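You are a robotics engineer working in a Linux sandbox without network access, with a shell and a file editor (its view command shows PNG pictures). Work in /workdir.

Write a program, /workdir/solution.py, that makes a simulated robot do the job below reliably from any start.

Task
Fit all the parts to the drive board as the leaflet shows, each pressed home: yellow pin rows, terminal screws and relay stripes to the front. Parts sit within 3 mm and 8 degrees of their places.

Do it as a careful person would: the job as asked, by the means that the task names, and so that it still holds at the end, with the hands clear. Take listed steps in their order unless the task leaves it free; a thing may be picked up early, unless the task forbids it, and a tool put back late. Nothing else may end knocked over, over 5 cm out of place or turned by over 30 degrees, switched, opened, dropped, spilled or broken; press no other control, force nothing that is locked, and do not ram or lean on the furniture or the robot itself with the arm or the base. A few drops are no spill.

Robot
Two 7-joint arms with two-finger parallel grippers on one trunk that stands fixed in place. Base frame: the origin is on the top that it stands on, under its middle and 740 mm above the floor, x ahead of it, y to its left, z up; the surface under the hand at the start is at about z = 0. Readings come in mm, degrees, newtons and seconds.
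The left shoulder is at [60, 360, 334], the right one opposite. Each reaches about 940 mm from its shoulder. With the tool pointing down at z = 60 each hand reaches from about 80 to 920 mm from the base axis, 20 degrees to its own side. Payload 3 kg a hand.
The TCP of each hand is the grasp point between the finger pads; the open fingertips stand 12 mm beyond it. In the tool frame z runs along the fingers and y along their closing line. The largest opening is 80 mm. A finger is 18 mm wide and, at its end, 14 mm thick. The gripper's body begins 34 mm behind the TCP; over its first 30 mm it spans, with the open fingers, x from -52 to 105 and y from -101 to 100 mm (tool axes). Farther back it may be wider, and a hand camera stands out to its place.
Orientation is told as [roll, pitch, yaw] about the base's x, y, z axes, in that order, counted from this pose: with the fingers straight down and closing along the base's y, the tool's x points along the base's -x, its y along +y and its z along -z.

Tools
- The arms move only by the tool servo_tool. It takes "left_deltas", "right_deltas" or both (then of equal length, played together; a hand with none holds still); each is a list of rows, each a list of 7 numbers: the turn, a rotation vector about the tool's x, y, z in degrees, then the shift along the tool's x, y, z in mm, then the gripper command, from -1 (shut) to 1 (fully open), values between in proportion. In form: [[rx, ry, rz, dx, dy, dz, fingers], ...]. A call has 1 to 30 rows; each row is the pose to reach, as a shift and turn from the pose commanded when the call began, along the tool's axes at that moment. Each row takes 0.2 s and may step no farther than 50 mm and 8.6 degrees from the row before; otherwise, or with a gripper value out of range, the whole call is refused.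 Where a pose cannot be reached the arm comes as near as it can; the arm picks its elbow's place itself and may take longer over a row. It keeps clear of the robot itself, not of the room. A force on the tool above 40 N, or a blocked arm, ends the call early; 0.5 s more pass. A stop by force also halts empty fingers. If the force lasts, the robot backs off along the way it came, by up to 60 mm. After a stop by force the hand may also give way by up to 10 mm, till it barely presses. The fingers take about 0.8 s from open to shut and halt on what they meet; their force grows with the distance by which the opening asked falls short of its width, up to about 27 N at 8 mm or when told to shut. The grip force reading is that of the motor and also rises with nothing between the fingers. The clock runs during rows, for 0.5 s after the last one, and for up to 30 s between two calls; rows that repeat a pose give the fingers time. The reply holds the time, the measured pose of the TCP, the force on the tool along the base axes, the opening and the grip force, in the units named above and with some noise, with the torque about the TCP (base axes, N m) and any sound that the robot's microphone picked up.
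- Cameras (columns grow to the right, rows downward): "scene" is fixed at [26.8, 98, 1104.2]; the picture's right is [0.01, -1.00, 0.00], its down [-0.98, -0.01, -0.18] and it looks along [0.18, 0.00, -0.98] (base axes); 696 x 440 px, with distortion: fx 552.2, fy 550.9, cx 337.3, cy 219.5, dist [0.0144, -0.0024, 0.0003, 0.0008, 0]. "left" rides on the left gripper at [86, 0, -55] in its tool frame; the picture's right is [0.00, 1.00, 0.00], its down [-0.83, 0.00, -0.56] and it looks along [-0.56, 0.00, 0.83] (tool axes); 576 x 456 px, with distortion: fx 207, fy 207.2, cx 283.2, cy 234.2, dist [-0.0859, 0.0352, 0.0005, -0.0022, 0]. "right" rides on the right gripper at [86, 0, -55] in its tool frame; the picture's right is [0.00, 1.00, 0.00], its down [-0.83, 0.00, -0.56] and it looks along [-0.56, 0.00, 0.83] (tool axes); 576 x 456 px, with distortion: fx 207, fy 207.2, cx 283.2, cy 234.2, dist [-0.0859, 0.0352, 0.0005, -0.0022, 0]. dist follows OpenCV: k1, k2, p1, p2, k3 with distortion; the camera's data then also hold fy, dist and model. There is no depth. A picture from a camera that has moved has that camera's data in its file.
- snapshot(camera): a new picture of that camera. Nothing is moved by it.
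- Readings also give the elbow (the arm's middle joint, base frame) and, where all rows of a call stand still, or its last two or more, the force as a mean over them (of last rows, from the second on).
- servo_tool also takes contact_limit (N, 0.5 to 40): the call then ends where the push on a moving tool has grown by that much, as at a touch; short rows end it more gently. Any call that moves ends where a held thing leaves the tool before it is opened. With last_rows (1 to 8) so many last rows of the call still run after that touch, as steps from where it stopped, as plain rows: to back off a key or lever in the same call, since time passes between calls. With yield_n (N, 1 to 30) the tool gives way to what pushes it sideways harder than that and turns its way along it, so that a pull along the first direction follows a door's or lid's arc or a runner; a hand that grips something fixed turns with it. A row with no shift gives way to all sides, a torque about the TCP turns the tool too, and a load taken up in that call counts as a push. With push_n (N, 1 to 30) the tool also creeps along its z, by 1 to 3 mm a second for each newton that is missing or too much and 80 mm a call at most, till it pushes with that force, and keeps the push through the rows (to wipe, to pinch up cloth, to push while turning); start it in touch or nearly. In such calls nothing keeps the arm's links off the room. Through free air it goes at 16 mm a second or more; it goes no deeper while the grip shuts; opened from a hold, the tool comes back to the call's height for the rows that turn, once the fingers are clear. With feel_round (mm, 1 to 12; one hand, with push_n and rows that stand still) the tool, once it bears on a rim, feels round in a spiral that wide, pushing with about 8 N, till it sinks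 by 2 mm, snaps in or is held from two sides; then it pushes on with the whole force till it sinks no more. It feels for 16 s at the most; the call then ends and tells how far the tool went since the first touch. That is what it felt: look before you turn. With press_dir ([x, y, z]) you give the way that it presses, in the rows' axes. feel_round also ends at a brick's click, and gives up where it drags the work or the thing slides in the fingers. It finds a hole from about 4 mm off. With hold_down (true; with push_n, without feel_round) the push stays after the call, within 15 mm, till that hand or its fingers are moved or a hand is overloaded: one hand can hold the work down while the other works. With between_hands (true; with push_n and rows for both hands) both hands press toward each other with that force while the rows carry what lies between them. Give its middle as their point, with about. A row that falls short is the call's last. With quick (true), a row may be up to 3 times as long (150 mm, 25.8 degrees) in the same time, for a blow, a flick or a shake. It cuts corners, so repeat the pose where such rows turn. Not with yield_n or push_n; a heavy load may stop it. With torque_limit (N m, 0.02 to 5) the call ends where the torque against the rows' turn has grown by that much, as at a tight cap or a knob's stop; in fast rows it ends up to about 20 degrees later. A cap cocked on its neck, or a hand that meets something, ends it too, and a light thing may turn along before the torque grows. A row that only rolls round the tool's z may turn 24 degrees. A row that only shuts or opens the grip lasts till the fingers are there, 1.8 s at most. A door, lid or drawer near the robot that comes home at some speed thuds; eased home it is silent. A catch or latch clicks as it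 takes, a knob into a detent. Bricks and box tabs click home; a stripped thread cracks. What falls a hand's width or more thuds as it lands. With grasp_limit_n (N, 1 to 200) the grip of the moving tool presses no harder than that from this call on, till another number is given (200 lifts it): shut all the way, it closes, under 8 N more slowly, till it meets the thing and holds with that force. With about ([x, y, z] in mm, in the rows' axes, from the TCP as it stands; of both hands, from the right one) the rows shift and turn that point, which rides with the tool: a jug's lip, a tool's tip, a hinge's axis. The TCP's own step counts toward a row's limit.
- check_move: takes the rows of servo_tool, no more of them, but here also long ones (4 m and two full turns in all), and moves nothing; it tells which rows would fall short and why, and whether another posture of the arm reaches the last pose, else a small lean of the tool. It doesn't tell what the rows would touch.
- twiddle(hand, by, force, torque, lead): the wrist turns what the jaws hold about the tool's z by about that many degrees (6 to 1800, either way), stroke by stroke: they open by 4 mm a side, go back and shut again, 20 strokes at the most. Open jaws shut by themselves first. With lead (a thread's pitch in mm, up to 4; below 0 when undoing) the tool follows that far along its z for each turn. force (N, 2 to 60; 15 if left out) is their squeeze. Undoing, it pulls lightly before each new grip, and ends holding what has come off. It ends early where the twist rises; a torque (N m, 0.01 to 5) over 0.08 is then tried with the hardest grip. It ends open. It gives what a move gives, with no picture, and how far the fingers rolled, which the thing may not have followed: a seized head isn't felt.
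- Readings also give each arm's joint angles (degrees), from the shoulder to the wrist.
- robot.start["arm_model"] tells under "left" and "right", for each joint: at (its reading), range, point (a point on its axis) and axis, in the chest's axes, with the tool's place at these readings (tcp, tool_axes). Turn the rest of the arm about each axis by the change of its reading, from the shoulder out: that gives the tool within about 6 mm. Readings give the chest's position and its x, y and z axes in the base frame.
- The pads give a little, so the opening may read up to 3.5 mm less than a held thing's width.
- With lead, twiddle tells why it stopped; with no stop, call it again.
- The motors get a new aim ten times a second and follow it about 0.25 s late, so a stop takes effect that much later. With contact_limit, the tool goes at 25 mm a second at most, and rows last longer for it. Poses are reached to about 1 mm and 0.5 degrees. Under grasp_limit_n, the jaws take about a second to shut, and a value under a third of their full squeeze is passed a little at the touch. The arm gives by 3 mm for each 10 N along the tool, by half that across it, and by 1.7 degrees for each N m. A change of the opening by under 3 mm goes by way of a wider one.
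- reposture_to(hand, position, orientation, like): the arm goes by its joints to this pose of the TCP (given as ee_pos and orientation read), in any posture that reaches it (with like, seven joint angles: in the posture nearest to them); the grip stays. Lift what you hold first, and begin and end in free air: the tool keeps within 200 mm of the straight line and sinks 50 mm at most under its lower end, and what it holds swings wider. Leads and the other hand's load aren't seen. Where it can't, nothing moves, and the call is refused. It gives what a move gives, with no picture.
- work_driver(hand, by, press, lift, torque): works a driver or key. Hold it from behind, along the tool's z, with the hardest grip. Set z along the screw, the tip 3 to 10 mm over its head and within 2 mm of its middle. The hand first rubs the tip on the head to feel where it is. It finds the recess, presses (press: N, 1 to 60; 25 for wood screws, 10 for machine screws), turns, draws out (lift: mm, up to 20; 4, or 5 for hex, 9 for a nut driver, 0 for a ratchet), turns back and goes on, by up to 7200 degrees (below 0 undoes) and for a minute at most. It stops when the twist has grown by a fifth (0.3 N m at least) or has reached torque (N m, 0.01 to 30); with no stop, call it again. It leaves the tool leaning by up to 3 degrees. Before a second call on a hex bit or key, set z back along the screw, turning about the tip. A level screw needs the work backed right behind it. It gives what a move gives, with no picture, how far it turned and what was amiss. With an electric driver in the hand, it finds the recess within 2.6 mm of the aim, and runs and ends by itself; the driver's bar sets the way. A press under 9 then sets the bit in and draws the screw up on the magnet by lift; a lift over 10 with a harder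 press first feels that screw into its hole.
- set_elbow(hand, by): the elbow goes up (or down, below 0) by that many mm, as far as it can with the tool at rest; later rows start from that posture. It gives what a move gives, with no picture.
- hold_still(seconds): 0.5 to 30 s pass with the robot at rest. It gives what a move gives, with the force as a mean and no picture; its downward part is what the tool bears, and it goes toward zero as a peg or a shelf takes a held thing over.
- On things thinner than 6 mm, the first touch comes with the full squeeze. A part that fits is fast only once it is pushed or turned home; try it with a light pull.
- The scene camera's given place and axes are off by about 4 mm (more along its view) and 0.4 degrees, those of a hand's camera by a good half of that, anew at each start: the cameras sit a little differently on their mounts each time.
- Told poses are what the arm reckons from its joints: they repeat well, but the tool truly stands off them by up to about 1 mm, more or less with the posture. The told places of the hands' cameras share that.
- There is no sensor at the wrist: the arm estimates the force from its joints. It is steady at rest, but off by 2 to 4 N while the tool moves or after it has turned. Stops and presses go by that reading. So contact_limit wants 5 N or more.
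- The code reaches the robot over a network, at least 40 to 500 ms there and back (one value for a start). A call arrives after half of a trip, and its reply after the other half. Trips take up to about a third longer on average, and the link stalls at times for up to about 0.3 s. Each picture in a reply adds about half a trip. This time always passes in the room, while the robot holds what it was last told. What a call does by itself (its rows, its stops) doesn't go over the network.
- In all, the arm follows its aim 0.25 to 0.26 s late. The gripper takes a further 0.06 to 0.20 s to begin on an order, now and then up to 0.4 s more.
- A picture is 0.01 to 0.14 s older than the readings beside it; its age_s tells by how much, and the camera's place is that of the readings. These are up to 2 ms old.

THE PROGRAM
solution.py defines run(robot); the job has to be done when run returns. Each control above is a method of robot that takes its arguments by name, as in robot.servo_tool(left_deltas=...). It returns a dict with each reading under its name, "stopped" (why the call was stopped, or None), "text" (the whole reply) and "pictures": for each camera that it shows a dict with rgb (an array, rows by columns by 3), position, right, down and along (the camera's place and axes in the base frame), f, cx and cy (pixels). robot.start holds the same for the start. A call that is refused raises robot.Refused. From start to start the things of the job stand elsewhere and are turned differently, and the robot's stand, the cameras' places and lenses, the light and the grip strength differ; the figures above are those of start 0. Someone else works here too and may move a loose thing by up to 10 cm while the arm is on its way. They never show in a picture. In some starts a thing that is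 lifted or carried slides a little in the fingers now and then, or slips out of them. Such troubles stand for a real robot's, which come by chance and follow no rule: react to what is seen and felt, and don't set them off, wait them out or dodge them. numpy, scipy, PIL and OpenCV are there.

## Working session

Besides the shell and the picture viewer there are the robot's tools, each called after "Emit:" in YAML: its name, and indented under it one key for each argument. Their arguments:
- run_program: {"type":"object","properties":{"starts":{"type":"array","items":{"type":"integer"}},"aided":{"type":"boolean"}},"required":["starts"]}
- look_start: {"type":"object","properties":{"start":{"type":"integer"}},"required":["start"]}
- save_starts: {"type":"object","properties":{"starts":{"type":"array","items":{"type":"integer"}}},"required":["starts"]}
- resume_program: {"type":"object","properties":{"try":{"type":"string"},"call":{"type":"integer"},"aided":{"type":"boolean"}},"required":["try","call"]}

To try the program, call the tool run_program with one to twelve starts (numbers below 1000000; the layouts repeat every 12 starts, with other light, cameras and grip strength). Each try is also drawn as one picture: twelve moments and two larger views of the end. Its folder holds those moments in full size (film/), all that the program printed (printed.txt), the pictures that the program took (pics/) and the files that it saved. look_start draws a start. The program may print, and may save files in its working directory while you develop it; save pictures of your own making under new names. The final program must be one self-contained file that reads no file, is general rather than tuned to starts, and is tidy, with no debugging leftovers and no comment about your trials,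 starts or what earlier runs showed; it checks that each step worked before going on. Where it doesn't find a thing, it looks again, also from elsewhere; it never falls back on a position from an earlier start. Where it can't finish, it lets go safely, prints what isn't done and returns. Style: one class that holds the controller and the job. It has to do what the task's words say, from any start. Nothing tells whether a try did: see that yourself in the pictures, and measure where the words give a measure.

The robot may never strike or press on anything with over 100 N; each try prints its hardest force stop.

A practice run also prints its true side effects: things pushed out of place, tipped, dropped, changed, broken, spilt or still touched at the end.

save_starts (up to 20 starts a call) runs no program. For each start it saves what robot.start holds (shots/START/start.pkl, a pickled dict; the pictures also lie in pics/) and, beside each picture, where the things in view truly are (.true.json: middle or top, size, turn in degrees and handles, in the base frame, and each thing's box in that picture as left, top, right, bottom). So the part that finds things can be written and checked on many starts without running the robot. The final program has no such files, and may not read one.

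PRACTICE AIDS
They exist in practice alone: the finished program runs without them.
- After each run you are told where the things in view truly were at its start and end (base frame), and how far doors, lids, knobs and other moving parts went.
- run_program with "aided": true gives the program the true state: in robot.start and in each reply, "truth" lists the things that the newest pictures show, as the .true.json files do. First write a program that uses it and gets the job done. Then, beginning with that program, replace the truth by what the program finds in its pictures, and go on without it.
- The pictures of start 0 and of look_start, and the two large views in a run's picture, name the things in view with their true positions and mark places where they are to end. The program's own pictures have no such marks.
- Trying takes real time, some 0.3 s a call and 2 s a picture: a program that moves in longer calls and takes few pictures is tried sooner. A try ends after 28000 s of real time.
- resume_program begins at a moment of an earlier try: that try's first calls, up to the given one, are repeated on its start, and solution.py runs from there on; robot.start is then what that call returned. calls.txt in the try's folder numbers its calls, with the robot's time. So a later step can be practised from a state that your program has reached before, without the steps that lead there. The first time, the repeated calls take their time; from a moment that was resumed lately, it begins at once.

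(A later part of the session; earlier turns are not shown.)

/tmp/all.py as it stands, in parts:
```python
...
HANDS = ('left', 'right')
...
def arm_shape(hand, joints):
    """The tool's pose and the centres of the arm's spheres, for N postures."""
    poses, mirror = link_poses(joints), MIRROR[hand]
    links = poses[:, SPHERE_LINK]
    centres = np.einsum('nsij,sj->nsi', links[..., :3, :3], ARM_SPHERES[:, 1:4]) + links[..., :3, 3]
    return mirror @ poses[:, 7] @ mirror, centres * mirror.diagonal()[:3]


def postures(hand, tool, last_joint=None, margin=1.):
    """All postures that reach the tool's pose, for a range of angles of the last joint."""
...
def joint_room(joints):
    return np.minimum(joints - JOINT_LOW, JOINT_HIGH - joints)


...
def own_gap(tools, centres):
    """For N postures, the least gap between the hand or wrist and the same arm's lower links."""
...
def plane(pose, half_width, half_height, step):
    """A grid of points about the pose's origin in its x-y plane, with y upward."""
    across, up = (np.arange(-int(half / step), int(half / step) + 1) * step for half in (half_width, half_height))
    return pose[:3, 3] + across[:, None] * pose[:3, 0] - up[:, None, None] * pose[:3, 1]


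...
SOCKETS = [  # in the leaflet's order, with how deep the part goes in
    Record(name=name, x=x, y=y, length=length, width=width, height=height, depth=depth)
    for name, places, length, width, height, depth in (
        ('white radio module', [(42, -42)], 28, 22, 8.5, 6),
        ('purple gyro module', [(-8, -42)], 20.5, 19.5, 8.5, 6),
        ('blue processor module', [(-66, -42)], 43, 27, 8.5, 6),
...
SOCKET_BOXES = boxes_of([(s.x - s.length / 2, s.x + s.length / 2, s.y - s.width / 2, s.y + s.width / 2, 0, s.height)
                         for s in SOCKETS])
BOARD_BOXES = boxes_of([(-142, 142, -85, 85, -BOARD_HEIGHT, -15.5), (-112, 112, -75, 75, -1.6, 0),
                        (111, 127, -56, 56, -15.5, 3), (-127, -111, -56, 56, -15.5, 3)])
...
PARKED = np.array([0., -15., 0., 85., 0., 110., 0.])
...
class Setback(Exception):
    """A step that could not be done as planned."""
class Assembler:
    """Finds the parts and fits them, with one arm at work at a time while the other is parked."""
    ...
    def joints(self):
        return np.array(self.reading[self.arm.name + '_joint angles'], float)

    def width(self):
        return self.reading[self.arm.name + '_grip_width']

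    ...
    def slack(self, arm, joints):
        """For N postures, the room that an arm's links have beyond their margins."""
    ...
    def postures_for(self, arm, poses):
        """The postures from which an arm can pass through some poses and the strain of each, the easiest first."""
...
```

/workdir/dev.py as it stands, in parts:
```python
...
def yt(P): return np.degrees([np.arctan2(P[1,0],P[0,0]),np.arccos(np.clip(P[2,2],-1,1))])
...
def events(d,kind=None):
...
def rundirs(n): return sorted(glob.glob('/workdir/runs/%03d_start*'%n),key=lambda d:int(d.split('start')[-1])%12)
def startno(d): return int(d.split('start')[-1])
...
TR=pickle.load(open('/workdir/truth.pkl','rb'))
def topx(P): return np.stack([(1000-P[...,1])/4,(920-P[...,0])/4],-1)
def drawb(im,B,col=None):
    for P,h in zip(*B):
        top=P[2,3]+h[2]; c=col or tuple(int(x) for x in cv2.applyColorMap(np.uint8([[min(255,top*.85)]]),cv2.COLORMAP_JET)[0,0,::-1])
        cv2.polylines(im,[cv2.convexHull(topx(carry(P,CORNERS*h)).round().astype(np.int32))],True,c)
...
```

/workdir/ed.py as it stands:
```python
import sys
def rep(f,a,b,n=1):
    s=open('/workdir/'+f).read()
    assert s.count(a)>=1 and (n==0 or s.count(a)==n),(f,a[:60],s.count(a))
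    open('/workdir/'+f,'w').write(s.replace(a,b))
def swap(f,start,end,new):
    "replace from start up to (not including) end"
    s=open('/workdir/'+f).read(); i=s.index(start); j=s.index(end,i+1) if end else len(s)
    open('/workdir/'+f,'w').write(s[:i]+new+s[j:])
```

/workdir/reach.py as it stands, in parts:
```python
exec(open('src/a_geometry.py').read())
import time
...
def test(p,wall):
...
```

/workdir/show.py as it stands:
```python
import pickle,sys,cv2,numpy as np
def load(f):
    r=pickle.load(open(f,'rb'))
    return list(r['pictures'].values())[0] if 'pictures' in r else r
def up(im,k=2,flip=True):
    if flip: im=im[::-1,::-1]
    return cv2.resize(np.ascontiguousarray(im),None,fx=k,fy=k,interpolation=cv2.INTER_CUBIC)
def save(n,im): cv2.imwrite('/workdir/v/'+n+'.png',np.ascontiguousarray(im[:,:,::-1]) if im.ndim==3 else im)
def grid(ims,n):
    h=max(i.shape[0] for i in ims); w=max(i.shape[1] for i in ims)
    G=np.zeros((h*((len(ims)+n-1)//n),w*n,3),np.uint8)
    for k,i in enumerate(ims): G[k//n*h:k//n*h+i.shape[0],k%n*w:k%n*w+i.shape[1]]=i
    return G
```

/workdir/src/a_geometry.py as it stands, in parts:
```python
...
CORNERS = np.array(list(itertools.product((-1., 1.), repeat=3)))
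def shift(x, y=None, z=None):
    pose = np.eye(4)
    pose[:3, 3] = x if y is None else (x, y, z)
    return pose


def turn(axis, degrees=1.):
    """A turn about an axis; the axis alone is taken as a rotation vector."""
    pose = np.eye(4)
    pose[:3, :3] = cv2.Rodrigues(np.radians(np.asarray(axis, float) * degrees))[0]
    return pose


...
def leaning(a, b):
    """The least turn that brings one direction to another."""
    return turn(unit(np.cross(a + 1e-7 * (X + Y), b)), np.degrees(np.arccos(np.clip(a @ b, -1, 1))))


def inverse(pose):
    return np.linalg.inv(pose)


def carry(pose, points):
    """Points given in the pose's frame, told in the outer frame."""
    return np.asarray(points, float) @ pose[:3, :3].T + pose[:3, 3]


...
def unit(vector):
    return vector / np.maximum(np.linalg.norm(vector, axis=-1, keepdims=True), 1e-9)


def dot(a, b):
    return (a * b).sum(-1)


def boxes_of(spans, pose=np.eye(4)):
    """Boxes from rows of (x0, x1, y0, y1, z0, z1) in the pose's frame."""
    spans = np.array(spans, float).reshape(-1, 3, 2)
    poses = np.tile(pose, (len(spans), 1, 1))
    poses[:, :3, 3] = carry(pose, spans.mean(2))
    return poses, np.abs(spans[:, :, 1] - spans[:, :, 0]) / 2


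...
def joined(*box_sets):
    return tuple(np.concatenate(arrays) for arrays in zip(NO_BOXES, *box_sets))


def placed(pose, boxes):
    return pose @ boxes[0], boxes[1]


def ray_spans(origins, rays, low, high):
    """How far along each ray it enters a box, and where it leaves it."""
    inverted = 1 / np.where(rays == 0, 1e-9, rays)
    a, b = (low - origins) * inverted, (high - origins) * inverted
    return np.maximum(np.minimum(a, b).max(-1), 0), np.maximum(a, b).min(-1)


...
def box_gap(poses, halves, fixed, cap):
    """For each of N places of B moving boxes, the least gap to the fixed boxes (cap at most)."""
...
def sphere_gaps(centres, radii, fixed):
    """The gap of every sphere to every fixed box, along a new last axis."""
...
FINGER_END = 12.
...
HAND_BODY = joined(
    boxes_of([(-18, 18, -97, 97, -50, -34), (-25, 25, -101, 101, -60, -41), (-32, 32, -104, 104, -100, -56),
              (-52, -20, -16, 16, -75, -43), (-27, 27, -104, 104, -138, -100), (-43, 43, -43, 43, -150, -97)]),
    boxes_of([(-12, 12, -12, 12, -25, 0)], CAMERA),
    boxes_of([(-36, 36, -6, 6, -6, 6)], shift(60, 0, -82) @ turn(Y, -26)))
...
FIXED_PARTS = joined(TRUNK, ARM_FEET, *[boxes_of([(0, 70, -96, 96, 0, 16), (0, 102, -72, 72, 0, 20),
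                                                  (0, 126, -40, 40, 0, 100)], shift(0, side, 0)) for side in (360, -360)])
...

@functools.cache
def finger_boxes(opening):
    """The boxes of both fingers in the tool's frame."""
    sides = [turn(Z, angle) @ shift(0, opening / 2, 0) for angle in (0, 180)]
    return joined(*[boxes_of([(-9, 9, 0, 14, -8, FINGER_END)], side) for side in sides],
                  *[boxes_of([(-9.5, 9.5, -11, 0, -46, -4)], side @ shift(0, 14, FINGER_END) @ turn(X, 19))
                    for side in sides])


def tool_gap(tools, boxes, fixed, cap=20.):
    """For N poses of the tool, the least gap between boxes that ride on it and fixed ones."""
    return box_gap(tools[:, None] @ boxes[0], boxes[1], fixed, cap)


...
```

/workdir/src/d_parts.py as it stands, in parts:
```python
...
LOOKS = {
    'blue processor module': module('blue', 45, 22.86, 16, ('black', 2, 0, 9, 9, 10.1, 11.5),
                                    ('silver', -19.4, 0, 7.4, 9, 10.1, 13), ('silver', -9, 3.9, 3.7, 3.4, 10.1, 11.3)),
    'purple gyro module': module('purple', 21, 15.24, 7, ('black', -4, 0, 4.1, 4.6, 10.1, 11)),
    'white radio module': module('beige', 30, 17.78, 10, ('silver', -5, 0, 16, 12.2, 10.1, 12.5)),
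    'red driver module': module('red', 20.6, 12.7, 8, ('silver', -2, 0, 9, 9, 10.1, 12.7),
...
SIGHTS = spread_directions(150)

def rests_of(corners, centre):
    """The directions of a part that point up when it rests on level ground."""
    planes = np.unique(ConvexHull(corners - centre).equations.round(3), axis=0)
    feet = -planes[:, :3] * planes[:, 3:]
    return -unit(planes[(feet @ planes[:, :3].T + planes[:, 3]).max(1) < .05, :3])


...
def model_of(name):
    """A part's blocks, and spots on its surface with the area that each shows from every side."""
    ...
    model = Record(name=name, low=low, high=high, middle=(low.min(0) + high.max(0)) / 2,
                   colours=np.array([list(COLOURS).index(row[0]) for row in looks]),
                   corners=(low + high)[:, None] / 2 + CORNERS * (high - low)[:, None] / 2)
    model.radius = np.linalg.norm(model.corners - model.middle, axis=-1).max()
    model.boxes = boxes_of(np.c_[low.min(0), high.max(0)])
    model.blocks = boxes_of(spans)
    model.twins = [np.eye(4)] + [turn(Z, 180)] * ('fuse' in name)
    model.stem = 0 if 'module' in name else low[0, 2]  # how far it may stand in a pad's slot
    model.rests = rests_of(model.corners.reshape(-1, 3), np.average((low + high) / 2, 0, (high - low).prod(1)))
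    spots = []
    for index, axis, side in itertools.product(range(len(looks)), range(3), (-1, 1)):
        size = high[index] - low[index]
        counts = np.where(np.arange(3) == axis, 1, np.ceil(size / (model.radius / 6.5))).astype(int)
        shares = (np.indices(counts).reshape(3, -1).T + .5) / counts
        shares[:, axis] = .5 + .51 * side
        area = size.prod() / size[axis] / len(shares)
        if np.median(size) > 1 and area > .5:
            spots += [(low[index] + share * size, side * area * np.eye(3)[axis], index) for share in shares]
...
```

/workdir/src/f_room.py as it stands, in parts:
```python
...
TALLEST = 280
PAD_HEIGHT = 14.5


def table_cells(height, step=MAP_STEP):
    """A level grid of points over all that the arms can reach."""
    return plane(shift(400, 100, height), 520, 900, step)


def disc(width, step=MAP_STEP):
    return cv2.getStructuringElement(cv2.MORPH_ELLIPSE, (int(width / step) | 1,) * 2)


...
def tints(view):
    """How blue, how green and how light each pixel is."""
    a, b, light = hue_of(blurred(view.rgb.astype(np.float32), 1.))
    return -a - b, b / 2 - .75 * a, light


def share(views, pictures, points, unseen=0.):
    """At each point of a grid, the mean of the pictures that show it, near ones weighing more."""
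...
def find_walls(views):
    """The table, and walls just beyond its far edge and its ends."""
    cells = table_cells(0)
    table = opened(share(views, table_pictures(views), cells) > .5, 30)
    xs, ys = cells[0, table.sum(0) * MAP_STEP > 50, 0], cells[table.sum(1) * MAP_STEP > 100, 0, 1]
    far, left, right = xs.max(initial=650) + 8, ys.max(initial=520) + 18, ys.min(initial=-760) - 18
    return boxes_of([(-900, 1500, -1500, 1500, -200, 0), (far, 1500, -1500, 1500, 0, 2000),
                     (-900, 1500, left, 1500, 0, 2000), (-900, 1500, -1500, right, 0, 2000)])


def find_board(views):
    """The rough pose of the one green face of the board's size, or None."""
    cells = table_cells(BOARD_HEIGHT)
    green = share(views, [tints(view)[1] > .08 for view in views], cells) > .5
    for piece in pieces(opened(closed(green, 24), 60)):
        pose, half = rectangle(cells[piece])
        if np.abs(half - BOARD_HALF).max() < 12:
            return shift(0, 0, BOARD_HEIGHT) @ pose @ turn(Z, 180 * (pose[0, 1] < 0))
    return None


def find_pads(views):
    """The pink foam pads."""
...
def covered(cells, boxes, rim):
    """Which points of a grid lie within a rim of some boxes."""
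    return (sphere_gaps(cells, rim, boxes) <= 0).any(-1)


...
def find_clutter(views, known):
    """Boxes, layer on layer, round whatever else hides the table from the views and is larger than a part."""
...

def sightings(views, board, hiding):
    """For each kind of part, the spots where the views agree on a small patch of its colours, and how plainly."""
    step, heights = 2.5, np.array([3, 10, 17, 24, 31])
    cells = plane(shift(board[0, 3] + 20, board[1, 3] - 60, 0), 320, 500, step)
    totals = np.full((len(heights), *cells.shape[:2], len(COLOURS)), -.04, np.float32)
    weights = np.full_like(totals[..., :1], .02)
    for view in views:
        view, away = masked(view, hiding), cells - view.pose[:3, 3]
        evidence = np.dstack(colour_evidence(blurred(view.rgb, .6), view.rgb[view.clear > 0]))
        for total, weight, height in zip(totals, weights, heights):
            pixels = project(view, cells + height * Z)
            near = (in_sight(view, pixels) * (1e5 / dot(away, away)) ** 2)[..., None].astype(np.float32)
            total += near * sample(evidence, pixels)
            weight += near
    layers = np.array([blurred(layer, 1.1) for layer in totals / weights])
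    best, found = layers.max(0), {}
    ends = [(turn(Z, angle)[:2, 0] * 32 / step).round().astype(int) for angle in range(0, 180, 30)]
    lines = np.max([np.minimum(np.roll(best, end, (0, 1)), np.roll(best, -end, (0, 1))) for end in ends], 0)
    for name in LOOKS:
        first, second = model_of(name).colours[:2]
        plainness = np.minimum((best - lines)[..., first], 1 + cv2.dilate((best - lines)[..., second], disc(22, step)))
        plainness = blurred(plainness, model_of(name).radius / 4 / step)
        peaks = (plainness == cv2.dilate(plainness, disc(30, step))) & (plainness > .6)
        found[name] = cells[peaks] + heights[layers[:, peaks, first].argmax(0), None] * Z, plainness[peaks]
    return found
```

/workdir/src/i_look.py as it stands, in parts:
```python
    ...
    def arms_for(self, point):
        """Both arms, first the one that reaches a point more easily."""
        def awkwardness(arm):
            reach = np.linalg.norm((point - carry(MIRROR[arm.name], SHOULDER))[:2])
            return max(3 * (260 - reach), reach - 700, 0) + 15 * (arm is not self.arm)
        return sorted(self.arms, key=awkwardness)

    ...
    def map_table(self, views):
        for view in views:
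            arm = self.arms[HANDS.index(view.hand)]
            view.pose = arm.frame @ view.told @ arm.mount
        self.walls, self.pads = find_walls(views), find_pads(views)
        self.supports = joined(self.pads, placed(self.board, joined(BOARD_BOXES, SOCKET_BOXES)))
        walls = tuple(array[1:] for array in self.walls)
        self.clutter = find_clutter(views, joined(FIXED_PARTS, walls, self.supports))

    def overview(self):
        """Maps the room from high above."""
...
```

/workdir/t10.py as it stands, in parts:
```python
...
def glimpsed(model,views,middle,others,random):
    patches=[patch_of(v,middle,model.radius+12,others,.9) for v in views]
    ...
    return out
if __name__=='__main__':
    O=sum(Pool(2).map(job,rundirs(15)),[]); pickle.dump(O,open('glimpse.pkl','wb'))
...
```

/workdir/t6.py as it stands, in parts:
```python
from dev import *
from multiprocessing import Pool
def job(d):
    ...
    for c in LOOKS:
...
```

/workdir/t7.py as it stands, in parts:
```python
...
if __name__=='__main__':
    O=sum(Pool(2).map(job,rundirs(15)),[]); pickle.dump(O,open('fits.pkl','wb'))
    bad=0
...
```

```bash
cd /workdir && cat > src/g_grasps.py <<'EOF'


# ---------------------------------------------------------------- ways to hold a part

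HOVER = 30.  # how far over its place a part is taken up or brought in
FINGER_CORNERS = np.array([(-9, 0, FINGER_END, 1), (9, 0, FINGER_END, 1)], np.float32)
HAND_CORNERS = np.array([pose @ (*corner * half, 1) for pose, half in zip(*HAND_BODY) for corner in CORNERS], np.float32)


@functools.lru_cache(2)
def grasps_of(name):
    """Poses of the tool in a part's frame that hold it, with the width, the span to clear and the weakness of each.

    Those that are turned alike share a number, their way. The lever is how far the hold is off the part's axis.
    """
    model, found = model_of(name), []
    for side in (shift(model.middle) @ pose for pose in (turn(Z, 90), np.eye(4), turn(X, 90))):
        low, high = (bound(carry(inverse(side), model.corners), 1) for bound in (np.min, np.max))
        cells = plane(turn(X, 90), model.radius, model.radius, .8).reshape(-1, 3)
        over = ((cells[:, None] >= low) & (cells[:, None] <= high))[..., ::2].all(-1)
        cells, over = cells[over.any(1)].astype(np.float32), over[over.any(1)]
        faces = np.where(over, np.array([high[:, 1], -low[:, 1]], np.float32)[:, None], -99).max(-1)[:, None]
        for angle in range(0, 360, 5):
            across, _, along = carry(turn(Y, -angle), cells).astype(np.float32).T
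            places = plane(shift(0, 0, along.min() + 2) @ turn(X, 90), np.abs(across).max() + 7, 12, 1.)[:, ::2]
            places = places.reshape(-1, 3).astype(np.float32)
            within = np.minimum(9 - np.abs(across - places[:, :1]), FINGER_END - along + places[:, 2:])
            reach = np.where(within > -1.5, faces, -99).max(-1)
            touch = np.clip(within / 2 + .25, 0, 1) * ((faces > reach[..., None] - .8).all(0) & (along > places[:, 2:] - 6))
            firm = touch.sum(1) > 7
            places, reach, touch = places[firm], reach[:, firm], touch[firm]
            places[:, 1] = (reach[0] - reach[1]) / 2
            lever = np.linalg.norm(carry(side, touch @ cells / touch.sum(1)[:, None])[:, :2], axis=1)
            span = 2 * np.maximum(faces[0].max() - places[:, 1], faces[1].max() + places[:, 1])
            for flip in (0, 180):
                poses = np.tile(turn(Z, flip), (len(places), 1, 1))
                poses[:, :3, 3] = places
                found.append(dict(poses=side @ turn(Y, angle) @ poses, width=reach.sum(0), span=span, lever=lever,
                                  weakness=15 / np.sqrt(touch.sum(1)), way=np.full(len(places), len(found))))
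    return Record(**{key: np.concatenate([some[key] for some in found]).astype(np.float32) for key in found[0]})


def site_of(model, pose, obstacles, in_socket=False):
    """A place of a part, with the cost of each grasp there as far as it is known."""
    grasps = grasps_of(model.name)
    ups = pose[2].astype(np.float32) @ grasps.poses
    usable = (ups[:, 2] < -.33) & ((ups @ FINGER_CORNERS.T).min(1) > carry(pose, model.corners)[..., 2].min() - 1)
    usable[usable] = (ups[usable] @ HAND_CORNERS.T).min(1) > 1
    costs = (np.arccos(np.clip(-ups[:, 2], -1, 1)) / .8) ** 2 + grasps.lever / (4 if in_socket else 30)
    return Record(pose=pose, obstacles=within_reach(obstacles, pose[:3, 3], 230), grasps=grasps, in_socket=in_socket,
                  costs=np.where(usable, costs, np.inf), openings=np.zeros_like(costs), strains={})


def finger_gap(tools, openings, obstacles):
    """For N poses of the tool, each with its own opening, the gap between the fingers and some boxes."""
    poses, halves = finger_boxes(0)
    poses = np.tile(poses, (len(tools), 1, 1, 1))
    poses[..., 1, 3] += np.sign(poses[..., 1, 3]) * openings[:, None] / 2
    return box_gap(tools[:, None] @ poses, halves, obstacles, 3)


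def check_room(site, index):
    """Adds the want of room to the costs of some grasps at a site, and chooses how far the fingers open."""
    index = index[site.openings[index] == 0]
    tools = site.pose @ site.grasps.poses[index]
    near, raised = within_reach(site.obstacles, site.pose[:3, 3], 110), shift(0, 0, 3) @ tools

    def cost(gap, least, ample, weight):
        return np.where(gap < least, np.inf, weight * np.maximum(1 - gap / ample, 0) ** 2)

    openings = site.grasps.span[index] + np.array([(7, 5) if site.in_socket else (11, 7, 4)]).T
    open_costs = [cost(finger_gap(raised, opening, near), .6, 3, 4) + .5 * k ** 2 for k, opening in enumerate(openings)]
    site.openings[index] = np.choose(np.argmin(open_costs, 0), openings)
    site.costs[index] += (np.min(open_costs, 0) + cost(tool_gap(tools, HAND_BODY, site.obstacles, 12), 1.5, 12, 3)
                          + cost(finger_gap(tools, site.grasps.width[index], near), .1, 3, .5))


def approach(site, index):
    """The tool's pose over a site and at it."""
    tool = site.pose @ site.grasps.poses[index]
    tool[:3, :3] = Rotation.from_matrix(tool[:3, :3]).as_matrix()
    return shift(HOVER * unit(Z - tool[:3, 1] * tool[2, 1])) @ tool, tool
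EOF
cat > src/j_plan.py <<'EOF'

    # ------------------------------------------------------------ planning

    def arm_cost(self, site, arm, index):
        key = arm.name, site.grasps.way[index]
        if key not in site.strains:
            site.strains[key] = self.postures_for(arm, approach(site, index))[1].min(initial=np.inf)
        return max(site.strains[key] - 35, 0) / 50

    def transfer(self, start, goals, limit):
        """The best arm and grasp to take a part from a site to one of some others; None if it costs over the limit."""
        grasps, best = start.grasps, None
        for goal in goals:
            left = np.flatnonzero(grasps.weakness + start.costs + goal.costs < limit)
            while len(left):
                costs = grasps.weakness[left] + start.costs[left] + goal.costs[left]
                left = left[np.argsort(costs)][:(costs < limit).sum()]
                if not len(left):
                    break
                unchecked = [site for site in (start, goal) if not site.openings[left[0]]]
                if unchecked:
                    check_room(unchecked[0], left[unchecked[0].openings[left] == 0][:250])
                    continue
                for arm in self.arms_for(start.pose[:3, 3]):
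                    cost = costs.min() + .3 * (arm is not self.arm)
                    for site in (start, goal):
                        cost += self.arm_cost(site, arm, left[0]) if cost < limit else 0
                    if cost < limit:
                        best, limit = Record(arm=arm, start=start, goal=goal, index=left[0], cost=cost), cost - .2
                left = left[grasps.way[left] != grasps.way[left[0]]]
        return best

    def bare_spots(self, thing, near):
        """Some roomy spots on the table and on the pads, not far from a point."""
        spots, obstacles = [], self.obstacles(thing)
        for level in self.bare:
            room = sphere_gaps(level * (1, 1, 0) + 25 * Z, 0, taller(obstacles, 18)).min(-1)
            worth = np.where(room > 40, np.minimum(room, 120) - .15 * np.linalg.norm(level - near, axis=1), -np.inf)
            for _ in range(3):
                if worth.max(initial=-np.inf) > -np.inf:
                    spots.append(level[worth.argmax()])
                    worth[np.linalg.norm(level - spots[-1], axis=1) < 80] = -np.inf
        return spots

    def rest_poses(self, thing, near):
        """Poses in which a part can be set down, the upright ones first."""
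        model, spots = thing.model, self.bare_spots(thing, near)
        for up in model.firm_rests:
            lying = leaning(up, Z) @ shift(-model.middle)
            lying = shift(0, 0, -carry(lying, model.corners)[..., 2].min()) @ lying
            poses = [shift(spot) @ turn(Z, yaw) @ lying for spot in spots for yaw in range(0, 360, 30)]
            yield from self.random.permutation(poses)[:30]

    def plan(self, thing, socket):
        """The next move of a part: into its socket, or else to where it can be taken up better."""
        model, obstacles, home = thing.model, self.obstacles(thing), self.home(socket)
        start = site_of(model, thing.pose, obstacles)
        homes = [site_of(model, home @ twin, obstacles, in_socket=True) for twin in model.twins]
        best = self.transfer(start, homes, 14)
        limit = best.cost - 2 * (1 + thing.moves) if best else 60
        for pose in self.rest_poses(thing, home[:3, 3]) if limit > 3 else ():
            site = site_of(model, pose, obstacles)
            first = self.transfer(start, [site], min(limit - 1.5, 18))
            if first:
                no_better = thing.moves and pose[2, 2] < thing.pose[2, 2] + .5
                later = 20 - 8 * pose[2, 2] + 15 * no_better
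                second = self.transfer(site, homes, min(limit - first.cost, 14))
                cost = first.cost + (second.cost if second else later)
                if cost < limit:
                    best, limit = first, cost - .5
        if not best:
            raise Setback(f'there is no way to take up the {model.name}')
        return best

    def home(self, socket):
        return self.board @ shift(socket.x, socket.y, socket.height - socket.depth)
EOF
cat > a.py <<'EOF'
from ed import *
rep('src/a_geometry.py','def ray_spans(','''def within_reach(boxes, point, reach):
    near = sphere_gaps(point, reach, boxes) < 0
    return boxes[0][near], boxes[1][near]


def taller(boxes, height):
    tall = boxes[0][:, 2, 3] + dot(np.abs(boxes[0][:, 2, :3]), boxes[1]) > height
    return boxes[0][tall], boxes[1][tall]


def ray_spans(''')
swap('src/d_parts.py','def rests_of','@functools.cache\ndef model_of','''def rests_of(corners):
    """The directions of a part that point up when it rests on level ground, and those in which it rests firmly."""
    planes = np.unique(ConvexHull(corners).equations.round(3), axis=0)
    feet = -planes[:, :3] * planes[:, 3:]
    ups = -unit(planes[(feet @ planes[:, :3].T + planes[:, 3]).max(1) < .05, :3])
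    ups = ups[np.argsort(-ups[:, 2])]
    tipped = unit(ups[:, None] + .18 * unit(np.cross(ups[:, None], SIGHTS)))
    return ups, ups[(tipped @ corners.T).min(-1).max(1) < (ups @ corners.T).min(-1)]


''')
rep('src/d_parts.py','    model.rests = rests_of(model.corners.reshape(-1, 3), np.average((low + high) / 2, 0, (high - low).prod(1)))\n','''    centre = np.average((low + high) / 2, 0, (high - low).prod(1))
    model.rests, model.firm_rests = rests_of(model.corners.reshape(-1, 3) - centre)
''')
swap('src/f_room.py','    far, left, right = xs.max','def find_board','''    far, left, right = xs.max(initial=650) + 8, ys.max(initial=520), ys.min(initial=-760) - 18
    cells = plane(shift(350, left + 4, 0), 200, 14, .5)
    blue = np.median(share(views, [tints(view)[0] for view in views], cells), 1)
    left = cells[ndimage.gaussian_filter1d(blue, 3, order=1).argmax(), 0, 1] + 1.3
    return boxes_of([(-900, 1500, -1500, left, -200, 0), (far, 1500, -1500, 1500, 0, 2000),
                     (-900, 1500, left + WALL_GAP, 1500, -200, 2000), (-900, 1500, -1500, right, 0, 2000)])


''')
rep('src/f_room.py','PAD_HEIGHT = 14.5\n','PAD_HEIGHT = 14.5\nWALL_GAP = 15.\n')
rep('src/f_room.py','def sightings(','''def find_bare(views, pads, others):
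    """Points of the table and of the pads round which the ground is even."""
    rough = [cv2.morphologyEx(tints(view)[2], cv2.MORPH_GRADIENT, disc(3, 1)) > .25 for view in views]
    levels = []
    for height in (0, PAD_HEIGHT):
        cells = table_cells(height)
        even = cv2.erode((share(views, rough, cells, unseen=1) < .25).astype(np.uint8), disc(44)) > 0
        levels.append(cells[::4, ::4][even[::4, ::4] & (cells[::4, ::4, 0] > 140)])
    return (levels[0][~covered(levels[0], joined(pads, others), 45)],
            levels[1][covered(levels[1], (pads[0], pads[1] - (25, 25, 0)), 1)])


def sightings(''')
rep('src/i_look.py','''        self.clutter = find_clutter(views, joined(FIXED_PARTS, walls, self.supports))
''','''        self.clutter = find_clutter(views, joined(FIXED_PARTS, walls, self.supports))
        self.bare = find_bare(views, self.pads, joined(FIXED_PARTS, walls, self.supports, self.clutter))
''')
rep('src/j_plan.py',"room = sphere_gaps(level * (1, 1, 0) + 25 * Z, 0, taller(obstacles, 18)).min(-1)","room = sphere_gaps(level * (1, 1, 0) + 15 * Z, 0, obstacles).min(-1)")
rep('src/j_plan.py',"spots, obstacles = [], self.obstacles(thing)","""others = [other.boxes for other in self.things if other is not thing]
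        spots, obstacles = [], joined(taller(self.obstacles(thing), PAD_HEIGHT + 1), *others)""")
EOF
python3 a.py
cat > t11.py <<'EOF'
# builds worlds.pkl: mapped rooms + true part poses for the 12 layouts
from dev import *
from multiprocessing import Pool
def job(d):
    e=events(d,'survey')[0]; L=startno(d)%12; V=e.high+e.near
    w=Record(board=e.board,walls=find_walls(V),pads=find_pads(V)); w.supports=joined(w.pads,placed(e.board,joined(BOARD_BOXES,SOCKET_BOXES))); walls=tuple(a[1:] for a in w.walls)
    w.clutter=find_clutter(V,joined(FIXED_PARTS,walls,w.supports)); w.bare=find_bare(V,w.pads,joined(FIXED_PARTS,walls,w.supports,w.clutter))
    F=[(t,f[0][0]) for s,i,t,f,dt in pickle.load(open('fits.pkl','rb')) if s%12==L]; w.parts=[]
    for t in TR[L]:
        if t['name'] not in LOOKS: continue
        m=model_of(t['name']); f=[p for u,p in F if u['name']==t['name'] and np.abs(np.subtract(u['centre'],t['centre'])).max()<3]
        if t['tilt']<2 or (not f and t['tilt']==87): p=shift(np.array(t['centre']))@turn(Z,t['yaw'])@turn(X,86.3*(t['tilt']>2))@shift(-m.middle)
        elif f: p=f[0].copy()
        else: print('no pose',L,t); continue
        b=carry(p,m.corners)[...,2].min()
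        for g in (0,14.5):
            if abs(b-g)<1.6: p[2,3]+=g-b
        w.parts.append((t['name'],p))
    return w
W=Pool(2).map(job,rundirs(15)); pickle.dump(W,open('worlds.pkl','wb')); ims=[]
for w in W:
    im=np.zeros((261,451,3),np.uint8); drawb(im,joined(w.walls,w.supports,w.clutter,FIXED_PARTS,*[placed(p,model_of(n).boxes) for n,p in w.parts]))
    for lv,c in zip(w.bare,(200,(255,0,255))):
        q=topx(lv).round().astype(int); im[q[:,1],q[:,0]]=c
    ims.append(im)
save('a',grid(ims,3))
EOF
time python3 t11.py; python3 -c "
from dev import *
for n in LOOKS: t=time.time(); g=grasps_of(n); print(n, np.degrees(np.arccos(model_of(n).firm_rests[:,2])).round(), len(g.way), time.time()-t, g.weakness.min())"
```

```text
no pose 3 {'name': 'purple gyro module', 'centre': [315.0, 333.0, 5.0], 'size': [21.0, 18.0, 10.0], 'yaw': 55.0, 'tilt': 180, 'foot_top_z': [0.0, 10.0]}
blue processor module [  0.  70.  70.  70.  87.  87.  90.  90. 177.] 97080 1.589189052581787 1.1648769
purple gyro module [  0.  73.  73.  87.  87.  90.  90. 179. 180.] 130260 0.4879584312438965 1.2448504
white radio module [  0.  69.  69.  87.  90.  90. 180.] 86796 0.8393552303314209 1.1659805
red driver module [  0. 105. 105. 108. 124. 180.] 88918 0.7067625522613525 1.2293655
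yellow blade fuse [ 86.  86.  90.  90. 180.] 102764 0.3162195682525635 0.82985944
blue blade fuse [ 86.  86.  90.  90. 180.] 102764 0.2830536365509033 0.82985944
red blade fuse [ 86.  86.  90.  90. 180.] 102764 0.3208491802215576 0.82985944
orange terminal plug [  0.  82.  90.  90.  90. 179. 180.] 134672 0.43554019927978516 0.9092513
green terminal plug [  0.  82.  90.  90.  90. 179. 180.] 143610 0.5813884735107422 0.88852334
black relay [  0.  90.  90.  90.  90. 180. 180.] 151982 1.2724370956420898 0.69065046
real	1m9.421s
user	2m3.951s
sys	0m7.029s
```

View /workdir/v/a.png

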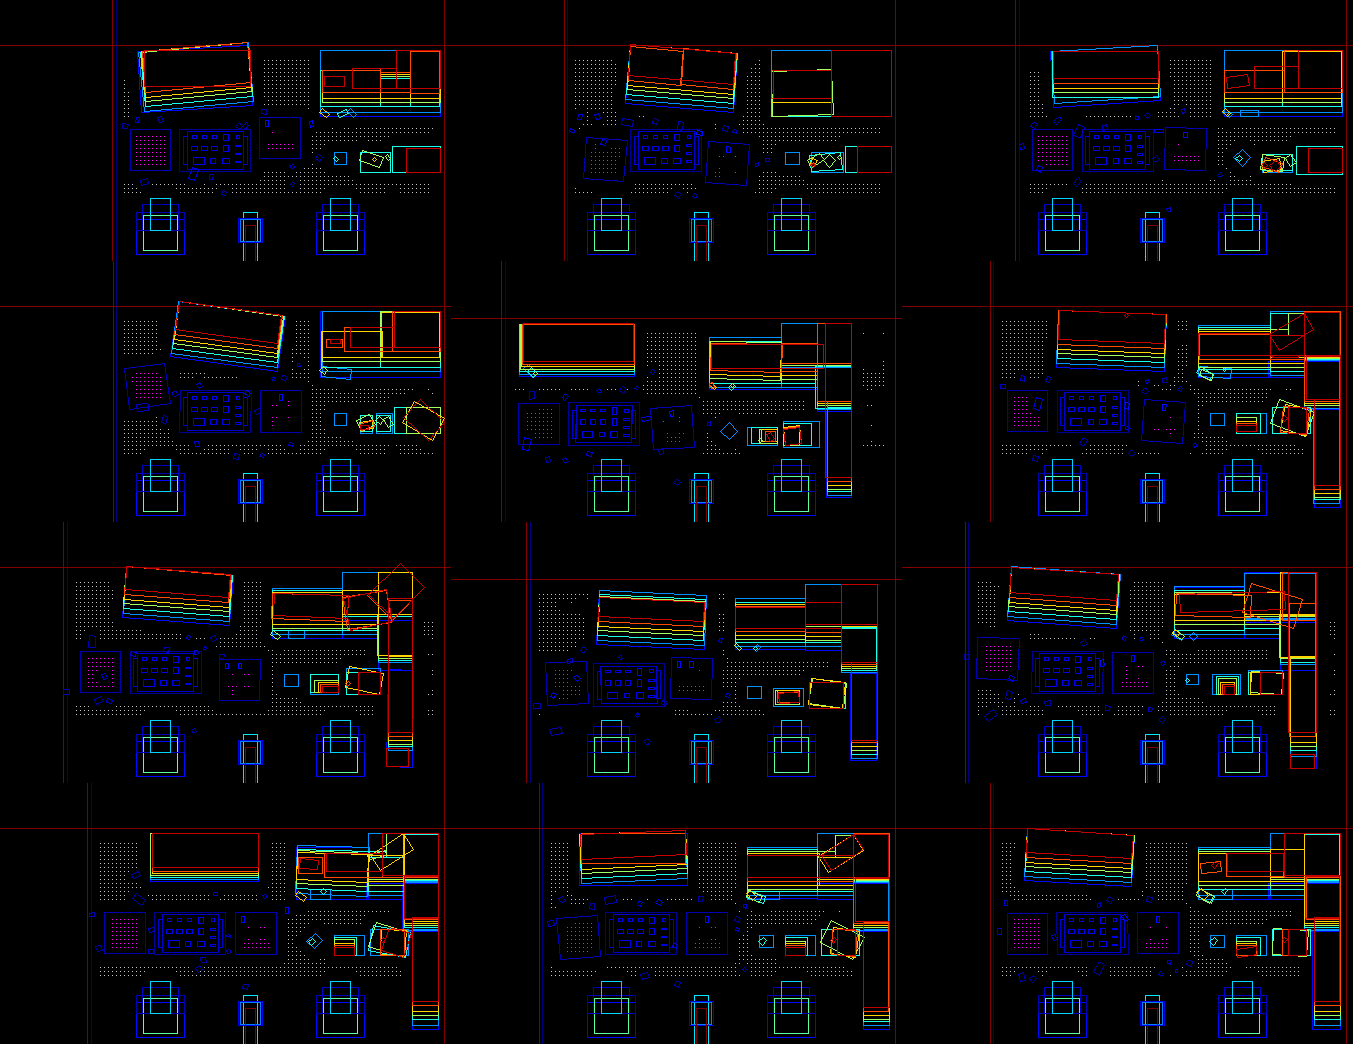

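```bash
cd /workdir
cat > t12.py <<'EOF'
from dev import *
from multiprocessing import Pool
W=pickle.load(open('worlds.pkl','rb'))
W[3].parts.append(('purple gyro module',shift(315,333,11)@turn(Z,55)@turn(X,180)))
def world(L):
    r=Record(start=dict(start(0)))
    for h in HANDS: r.start[h+'_joint angles']=PARKED
    j=Assembler(r); w=W[L]; vars(j).update(vars(w)); j.arm=j.arms[0]
    j.things=[Record(model=model_of(n),socket=None,moves=0) for n,p in w.parts]
    for t,(n,p) in zip(j.things,w.parts): put(t,p)
    return j
def put(t,p): t.pose=p; t.boxes=placed(p,t.model.boxes); t.middle=carry(p,t.model.middle); t.examined=True
def tilt(T): return np.degrees(np.arccos(min(1,-T[2,2])))*np.sign(T[2,0])
def desc(p):
    g=p.start.grasps; i=p.index; G=g.poses[i]
    return '%s %s c%.1f w%.1f [%.0f %.1f s%.0f]>[%.0f %.1f s%.0f]'%(p.arm.name[0],'xyz'[np.abs(G[:3,1]).argmax()],p.cost,g.weakness[i],*[x for s in (p.start,p.goal) for x in (tilt(s.pose@G),s.costs[i],s.strains[p.arm.name,g.way[i]])])+('' if p.goal.in_socket else ' @%s t%.0f'%(p.goal.pose[:3,3].round().astype(int),yt(p.goal.pose)[1]))
def job(L):
    j=world(L); out=[]; T=time.time()
    for s in SOCKETS:
        t=next(t for t in j.things if t.model.name==s.name and not t.socket); o='L%d %s %s t%.0f'%(L,s.name[:10],t.middle.round().astype(int),yt(t.pose)[1]); t0=time.time(); c=0
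        for k in range(4):
            try: p=j.plan(t,s)
            except Setback as e: o+=' FAIL'; c=99; break
            o+=' | '+desc(p); put(t,p.goal.pose); t.moves+=1; j.arm=p.arm; c+=p.cost
            if p.goal.in_socket: break
        put(t,j.home(s)); t.socket=s
        if c>float(sys.argv[1]): out.append(o+' %.0fs'%(time.time()-t0))
    print('\n'.join(out),'total %.0f'%(time.time()-T),flush=True)
if __name__=='__main__': Pool(2).map(job,eval(sys.argv[2]),1)
EOF
time python3 t12.py 0 "[0,3]"
```

```text
L0 white radi [194 424   6] t0 FAIL 5s
L0 purple gyr [417 501   6] t0 | l y c5.0 w1.9 [-10 1.0 s25]>[-10 0.8 s99] 1s
L0 blue proce [225 229  20] t4 | r y c2.4 w1.6 [-1 0.0 s16]>[-5 0.4 s13] 2s
L0 red driver [445 360  11] t0 | r y c3.3 w1.8 [-25 0.5 s17]>[-25 1.0 s17] 1s
L0 red driver [442 452  11] t0 FAIL 4s
L0 red driver [418  19  11] t0 | r y c2.7 w2.2 [15 0.3 s14]>[15 0.2 s17] 0s
L0 yellow bla [417  45   2] t86 FAIL 3s
L0 blue blade [476 -54   2] t86 | r x c3.4 w2.3 [6 0.8 s10]>[6 0.4 s27] @[ 339 -176   16] t86 | r x c6.6 w3.5 [41 1.2 s9]>[-45 1.4 s58] 4s
L0 red blade  [ 290 -274    2] t86 | l x c8.8 w3.5 [41 2.0 s20]>[-45 1.4 s116] 5s
L0 orange ter [ 185 -167   10] t0 | l x c1.3 w1.2 [-0 0.0 s15]>[-0 0.1 s8] 1s
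L0 green term [214 157   6] t90 | r x c1.5 w1.1 [0 0.1 s14]>[-0 0.1 s17] @[328 -98  21] t90 | r x c6.5 w1.8 [55 2.3 s14]>[-35 2.4 s37] 12s
L0 green term [ 256 -167   10] t0 | l y c1.5 w1.0 [-0 0.0 s13]>[-0 0.1 s37] 0s
L0 green term [149 106  10] t0 | r y c1.5 w1.0 [-0 0.1 s16]>[-0 0.1 s19] 0s
L0 black rela [428 -66  23] t0 | r x c0.7 w0.7 [0 0.0 s8]>[0 0.0 s11] 1s
L0 black rela [ 426 -244   18] t0 | l x c1.9 w0.7 [-25 0.3 s18]>[-25 0.3 s49] 0s total 41
L3 white radi [286 344   6] t0 | r y c2.5 w1.7 [5 0.0 s40]>[5 0.4 s15] 1s
L3 purple gyr [315 333   6] t180 | r y c2.3 w1.6 [0 0.2 s16]>[-1 0.2 s52] @[264 -88  25] t179 | l y c2.3 w1.6 [1 0.2 s12]>[1 0.2 s35] @[264 -88  25] t179 | l y c2.0 w1.6 [1 0.2 s35]>[1 0.2 s3] @[472 424  25] t179 | l y c2.0 w1.6 [1 0.2 s3]>[1 0.2 s33] @[472 424  25] t179 48s
L3 blue proce [336 431  12] t36 | l x c5.8 w2.9 [-11 0.7 s121]>[25 0.5 s33] @[264 -88  14] t0 | r y c2.8 w1.6 [0 0.0 s59]>[0 0.4 s13] 11s
L3 red driver [392 302  11] t0 | r x c1.4 w1.4 [5 0.0 s14]>[5 0.0 s14] 1s
L3 red driver [189 214  11] t0 | r y c2.5 w2.0 [15 0.1 s38]>[15 0.3 s13] 0s
L3 red driver [423 203  11] t0 | r y c2.0 w1.8 [0 0.1 s12]>[0 0.1 s12] 0s
L3 yellow bla [139  57   2] t86 | l x c11.0 w3.5 [41 1.6 s167]>[-45 1.4 s115] 7s
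L3 blue blade [ 452 -135    2] t86 | l x c9.8 w4.0 [41 2.7 s94]>[-45 2.0 s26] 6s
L3 red blade  [320 -30   2] t86 | l x c8.8 w5.4 [19 3.1 s11]>[19 0.3 s13] @[264 -97  16] t86 | r x c6.3 w3.4 [51 1.8 s14]>[-35 0.8 s11] 5s
L3 orange ter [ 506 -193   10] t0 | r y c2.8 w1.5 [10 0.2 s81]>[10 0.1 s11] 1s
L3 green term [ 187 -162   10] t0 | l x c1.7 w1.2 [5 0.0 s19]>[5 0.1 s38] 1s
L3 green term [143 -47  10] t0 | l x c1.3 w1.2 [-0 0.0 s16]>[-0 0.1 s35] 0s
L3 green term [449 -92  10] t0 | l y c1.7 w1.1 [-15 0.3 s16]>[-15 0.3 s33] 0s
L3 black rela [392  12  24] t0 | l y c0.8 w0.8 [0 0.0 s9]>[0 0.0 s35] 1s
L3 black rela [ 376 -122   23] t0 | l x c0.7 w0.7 [0 0.0 s11]>[0 0.0 s26] 0s total 82
real	1m23.651s
user	2m3.638s
sys	0m0.379s
```

```bash
cd /workdir && cat > t13.py <<'EOF'
from t12 import *
def why(L,xy,show=12):
    j=world(L); t=min(j.things,key=lambda t:np.hypot(*(t.middle[:2]-xy)))
    for s in SOCKETS:
        if s.name==t.model.name: break
        u=next(u for u in j.things if u.model.name==s.name and not u.socket); put(u,j.home(s)); u.socket=s
    S=site_of(t.model,t.pose,j.obstacles(t)); g=S.grasps; idx=np.flatnonzero(np.isfinite(S.costs)); t0=time.time()
    for k in range(0,len(idx),500): check_room(S,idx[k:k+500])
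    ok=np.flatnonzero(np.isfinite(S.costs)); ok=ok[np.argsort((S.costs+g.weakness)[ok])]; ok=ok[np.sort(np.unique(g.way[ok],return_index=True)[1])]
    print('L',L,t.model.name,t.middle,yt(t.pose),len(idx),'ways',len(ok),time.time()-t0); rows=[]
    for i in ok:
        T=approach(S,i)[1]; o=[]
        for a in j.arms:
            q=postures(a.name,T)
            if len(q):
                e=np.minimum(j.slack(a,q),joint_room(q).min(1)); k=e.argmax(); tl,c=arm_shape(a.name,q[k]); o.append((a.name[0],e[k].round(),'own',own_gap(tl,c)[0].round(),'jr',joint_room(q[k]).min().round(),j.arm_cost(S,a,i)))
        rows.append((-max([x[1] for x in o],default=-99),'xyz'[np.abs(g.poses[i][:3,1]).argmax()],tilt(T).round(),g.weakness[i].round(1),S.costs[i].round(1),o))
    for r in sorted(rows)[:show]: print('  ',*r[1:])
if __name__=='__main__':
  for a in eval(sys.argv[1]): why(*a)
EOF
python3 t13.py "[(0,(194,424)),(0,(442,452)),(0,(417,45))]"; python3 t12.py 9 "[1,2,4,5,6,7,8,9,10,11]"
```

```text
L 0 white radio module [194.   424.     6.25] [-70.   0.] 10582 ways 13 0.3350954055786133
   x -10.0 2.3 0.1 [('l', -2.0, 'own', 36.0, 'jr', 5.0, inf)]
   x -5.0 2.3 0.0 [('l', -7.0, 'own', 31.0, 'jr', 5.0, inf)]
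   x 0.0 2.3 0.0 [('l', -13.0, 'own', 25.0, 'jr', 6.0, inf), ('r', -87.0, 'own', 107.0, 'jr', 11.0, inf)]
   x 5.0 2.3 0.0 [('l', -30.0, 'own', 8.0, 'jr', 2.0, inf), ('r', -88.0, 'own', 106.0, 'jr', 15.0, inf)]
   x -15.0 2.3 0.6 [('l', -35.0, 'own', 41.0, 'jr', 6.0, inf)]
   x 15.0 3.9 2.2 [('l', -40.0, 'own', 12.0, 'jr', 6.0, inf)]
   x -20.0 2.5 1.6 [('l', -48.0, 'own', 45.0, 'jr', 4.0, inf)]
   x 20.0 2.4 2.3 [('l', -50.0, 'own', 13.0, 'jr', 4.0, inf)]
   x -25.0 2.9 2.6 [('l', -57.0, 'own', 48.0, 'jr', 2.0, inf)]
   x 25.0 2.9 2.7 [('l', -57.0, 'own', 13.0, 'jr', 2.0, inf)]
   x 15.0 3.0 0.5 [('r', -80.0, 'own', 91.0, 'jr', 4.0, inf)]
   x 10.0 2.4 0.3 [('r', -83.0, 'own', 93.0, 'jr', 4.0, inf)]
L 0 red driver module [442.   452.    11.15] [-9.  0.] 15656 ways 0 0.8199219703674316
L 0 yellow blade fuse [416.94  44.89   2.13] [-136.52   86.27] 1044 ways 0 0.09530401229858398
L1 yellow bla [435 184   2] t86 | r x c2.9 w2.1 [-1 0.2 s12]>[-1 0.2 s14] @[320 323  16] t86 | l x c6.2 w3.2 [56 2.0 s7]>[-30 0.6 s12] 6s
L1 blue blade [409 -96   2] t86 | l x c4.5 w3.9 [1 0.3 s10]>[1 0.3 s29] @[211 -80  16] t86 | l x c6.0 w3.6 [46 1.4 s23]>[-40 1.0 s11] 4s total 29
L4 yellow bla [406 314   2] t86 FAIL 3s
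L4 blue blade [36 98  2] t86 | r x c6.1 w3.3 [-9 1.1 s79]>[-9 0.5 s14] @[216  97  16] t86 | l x c6.3 w3.6 [46 1.3 s25]>[-40 1.0 s27] 6s
L4 red blade  [160 161   2] t86 FAIL 3s total 70
L2 yellow bla [286 -14   2] t86 FAIL 3s
L2 blue blade [412 191   6] t92 FAIL 3s
L2 red blade  [461  20   2] t86 | r x c3.9 w2.9 [-16 0.4 s10]>[-16 0.4 s46] @[285 -96  16] t86 | r x c6.2 w3.4 [51 1.6 s19]>[-35 1.2 s11] 6s total 100
L5 purple gyr [132 468   5] t0 FAIL 9s
L5 yellow bla [153  82   2] t86 | r x c10.5 w3.8 [51 3.8 s14]>[-35 2.6 s13] 7s
L5 blue blade [445 -49   2] t86 | r x c4.2 w2.8 [-4 0.8 s9]>[-4 0.3 s44] @[232 -63  16] t86 | l x c6.4 w3.6 [46 1.3 s38]>[-40 1.0 s9] 6s
L5 red blade  [401  29   2] t86 | l x c3.9 w2.5 [-4 1.1 s11]>[-4 0.3 s12] @[240 -67  16] t86 | l x c6.4 w3.4 [51 1.6 s57]>[-35 1.0 s13] 6s total 39
L6 white radi [208 607   6] t180 | l y c3.9 w2.1 [-5 0.4 s89]>[-5 0.3 s14] @[168 -72  13] t180 | l y c1.7 w1.4 [0 0.1 s15]>[0 0.1 s39] @[264 648  27] t180 | l x c10.7 w4.1 [55 2.1 s179]>[-35 0.7 s81] @[235  77  25] t90 | l x c8.5 w3.2 [-40 2.2 s21]>[50 3.1 s5] 24s
L6 red driver [242 737   5] t76 | l x c8.6 w3.0 [-26 2.9 s104]>[50 1.3 s10] @[232  72  14] t0 | r y c2.1 w1.5 [0 0.0 s13]>[0 0.3 s19] 4s
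L6 yellow bla [411 336   6] t92 FAIL 3s
L6 blue blade [456 148   2] t86 FAIL 3s
L6 red blade  [383 115   2] t86 | r x c3.5 w2.2 [-1 0.8 s11]>[-1 0.3 s16] @[240  67  16] t86 | r x c6.7 w3.4 [51 1.6 s57]>[-35 1.2 s14] 8s total 62
L8 red driver [382 742  -1] t164 FAIL 3s
L8 blue blade [438 274   2] t86 | l x c4.2 w2.5 [19 0.9 s26]>[19 0.6 s42] @[272 109  16] t86 | l x c6.0 w3.6 [46 1.3 s35]>[-40 1.0 s5] 4s total 44
L7 blue proce [ 84 582   6] t0 | l x c9.1 w2.3 [-5 0.1 s196]>[-5 0.4 s174] 10s
L7 yellow bla [129 -66   2] t86 | l x c2.6 w2.1 [-1 0.2 s18]>[-1 0.2 s33] @[248  65  16] t86 | l x c8.0 w3.5 [-41 3.0 s14]>[45 1.6 s17] 8s
L7 blue blade [198 148   8] t86 | r x c2.8 w2.1 [1 0.2 s14]>[1 0.2 s13] @[257  72  16] t86 | r x c7.3 w3.6 [46 1.3 s67]>[-40 1.0 s70] 8s
L7 red blade  [ 42 218   2] t86 | l x c9.7 w3.6 [46 2.1 s148]>[46 1.4 s18] @[253   0  16] t86 | l x c7.6 w3.1 [61 3.6 s48]>[-25 0.6 s28] 7s
L7 green term [449 -76  10] t0 FAIL 6s total 79
L9 red driver [394 635   5] t90 | l y c11.0 w4.9 [-25 2.2 s18]>[65 2.1 s110] @[264 -40  14] t0 | r y c2.1 w1.5 [-0 0.0 s21]>[-0 0.3 s17] 2s
L9 yellow bla [178 206   2] t86 | r x c3.2 w2.3 [-9 0.5 s14]>[-9 0.4 s16] @[264 -31  16] t86 | l x c7.8 w3.3 [-36 1.1 s14]>[50 3.1 s10] 10s
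L9 red blade  [214 188   2] t86 | r x c2.6 w2.1 [1 0.2 s14]>[1 0.2 s24] @[269 -32  16] t86 | l x c6.6 w3.4 [51 2.1 s19]>[-35 0.8 s31] 7s total 43
L10 red driver [360 602   7] t105 | l x c3.3 w2.3 [-20 0.3 s25]>[-20 0.3 s33] @[333 497  25] t105 | l x c2.9 w2.3 [20 0.3 s33]>[20 0.3 s31] @[253  -8  25] t105 | l x c1.8 w1.6 [-0 0.1 s11]>[-0 0.1 s14] @[179 -15  10] t105 | l x c14.9 w4.6 [-35 3.0 s13]>[70 3.9 s203] @[264  -8  14] t0 34s
L10 yellow bla [118  96   2] t86 | r x c2.9 w2.1 [1 0.2 s20]>[1 0.2 s21] @[259   0  16] t86 | r x c6.7 w3.4 [-31 1.4 s28]>[55 1.8 s45] 5s
L10 blue blade [ 376 -144    2] t86 | r x c11.4 w4.7 [39 5.7 s10]>[39 1.0 s25] @[256  -3  16] t86 | r x c7.4 w3.4 [-31 1.4 s19]>[55 2.5 s43] 6s
L10 red blade  [458   3   2] t86 | r x c2.6 w2.1 [1 0.3 s9]>[1 0.2 s13] @[272  -3  16] t86 | l x c6.8 w3.2 [56 2.0 s25]>[-30 1.3 s8] 6s total 58
L11 white radi [145 521   6] t0 | l y c10.8 w3.0 [30 2.5 s146]>[30 1.0 s139] 8s
L11 purple gyr [139 478   6] t0 FAIL 8s
L11 yellow bla [ 201 -148    2] t86 | r x c10.2 w3.3 [-26 2.9 s41]>[60 2.5 s105] 7s
L11 blue blade [454 171   2] t86 | r x c6.2 w3.4 [-14 2.5 s16]>[-14 0.4 s13] @[275  16  16] t86 | r x c6.1 w3.6 [46 1.4 s12]>[-40 1.0 s13] 4s
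L11 red blade  [455  11   2] t86 | r x c2.6 w2.1 [1 0.2 s9]>[1 0.2 s21] @[275  32  16] t86 | r x c6.5 w3.6 [46 1.9 s23]>[-40 1.0 s30] 6s total 46
```

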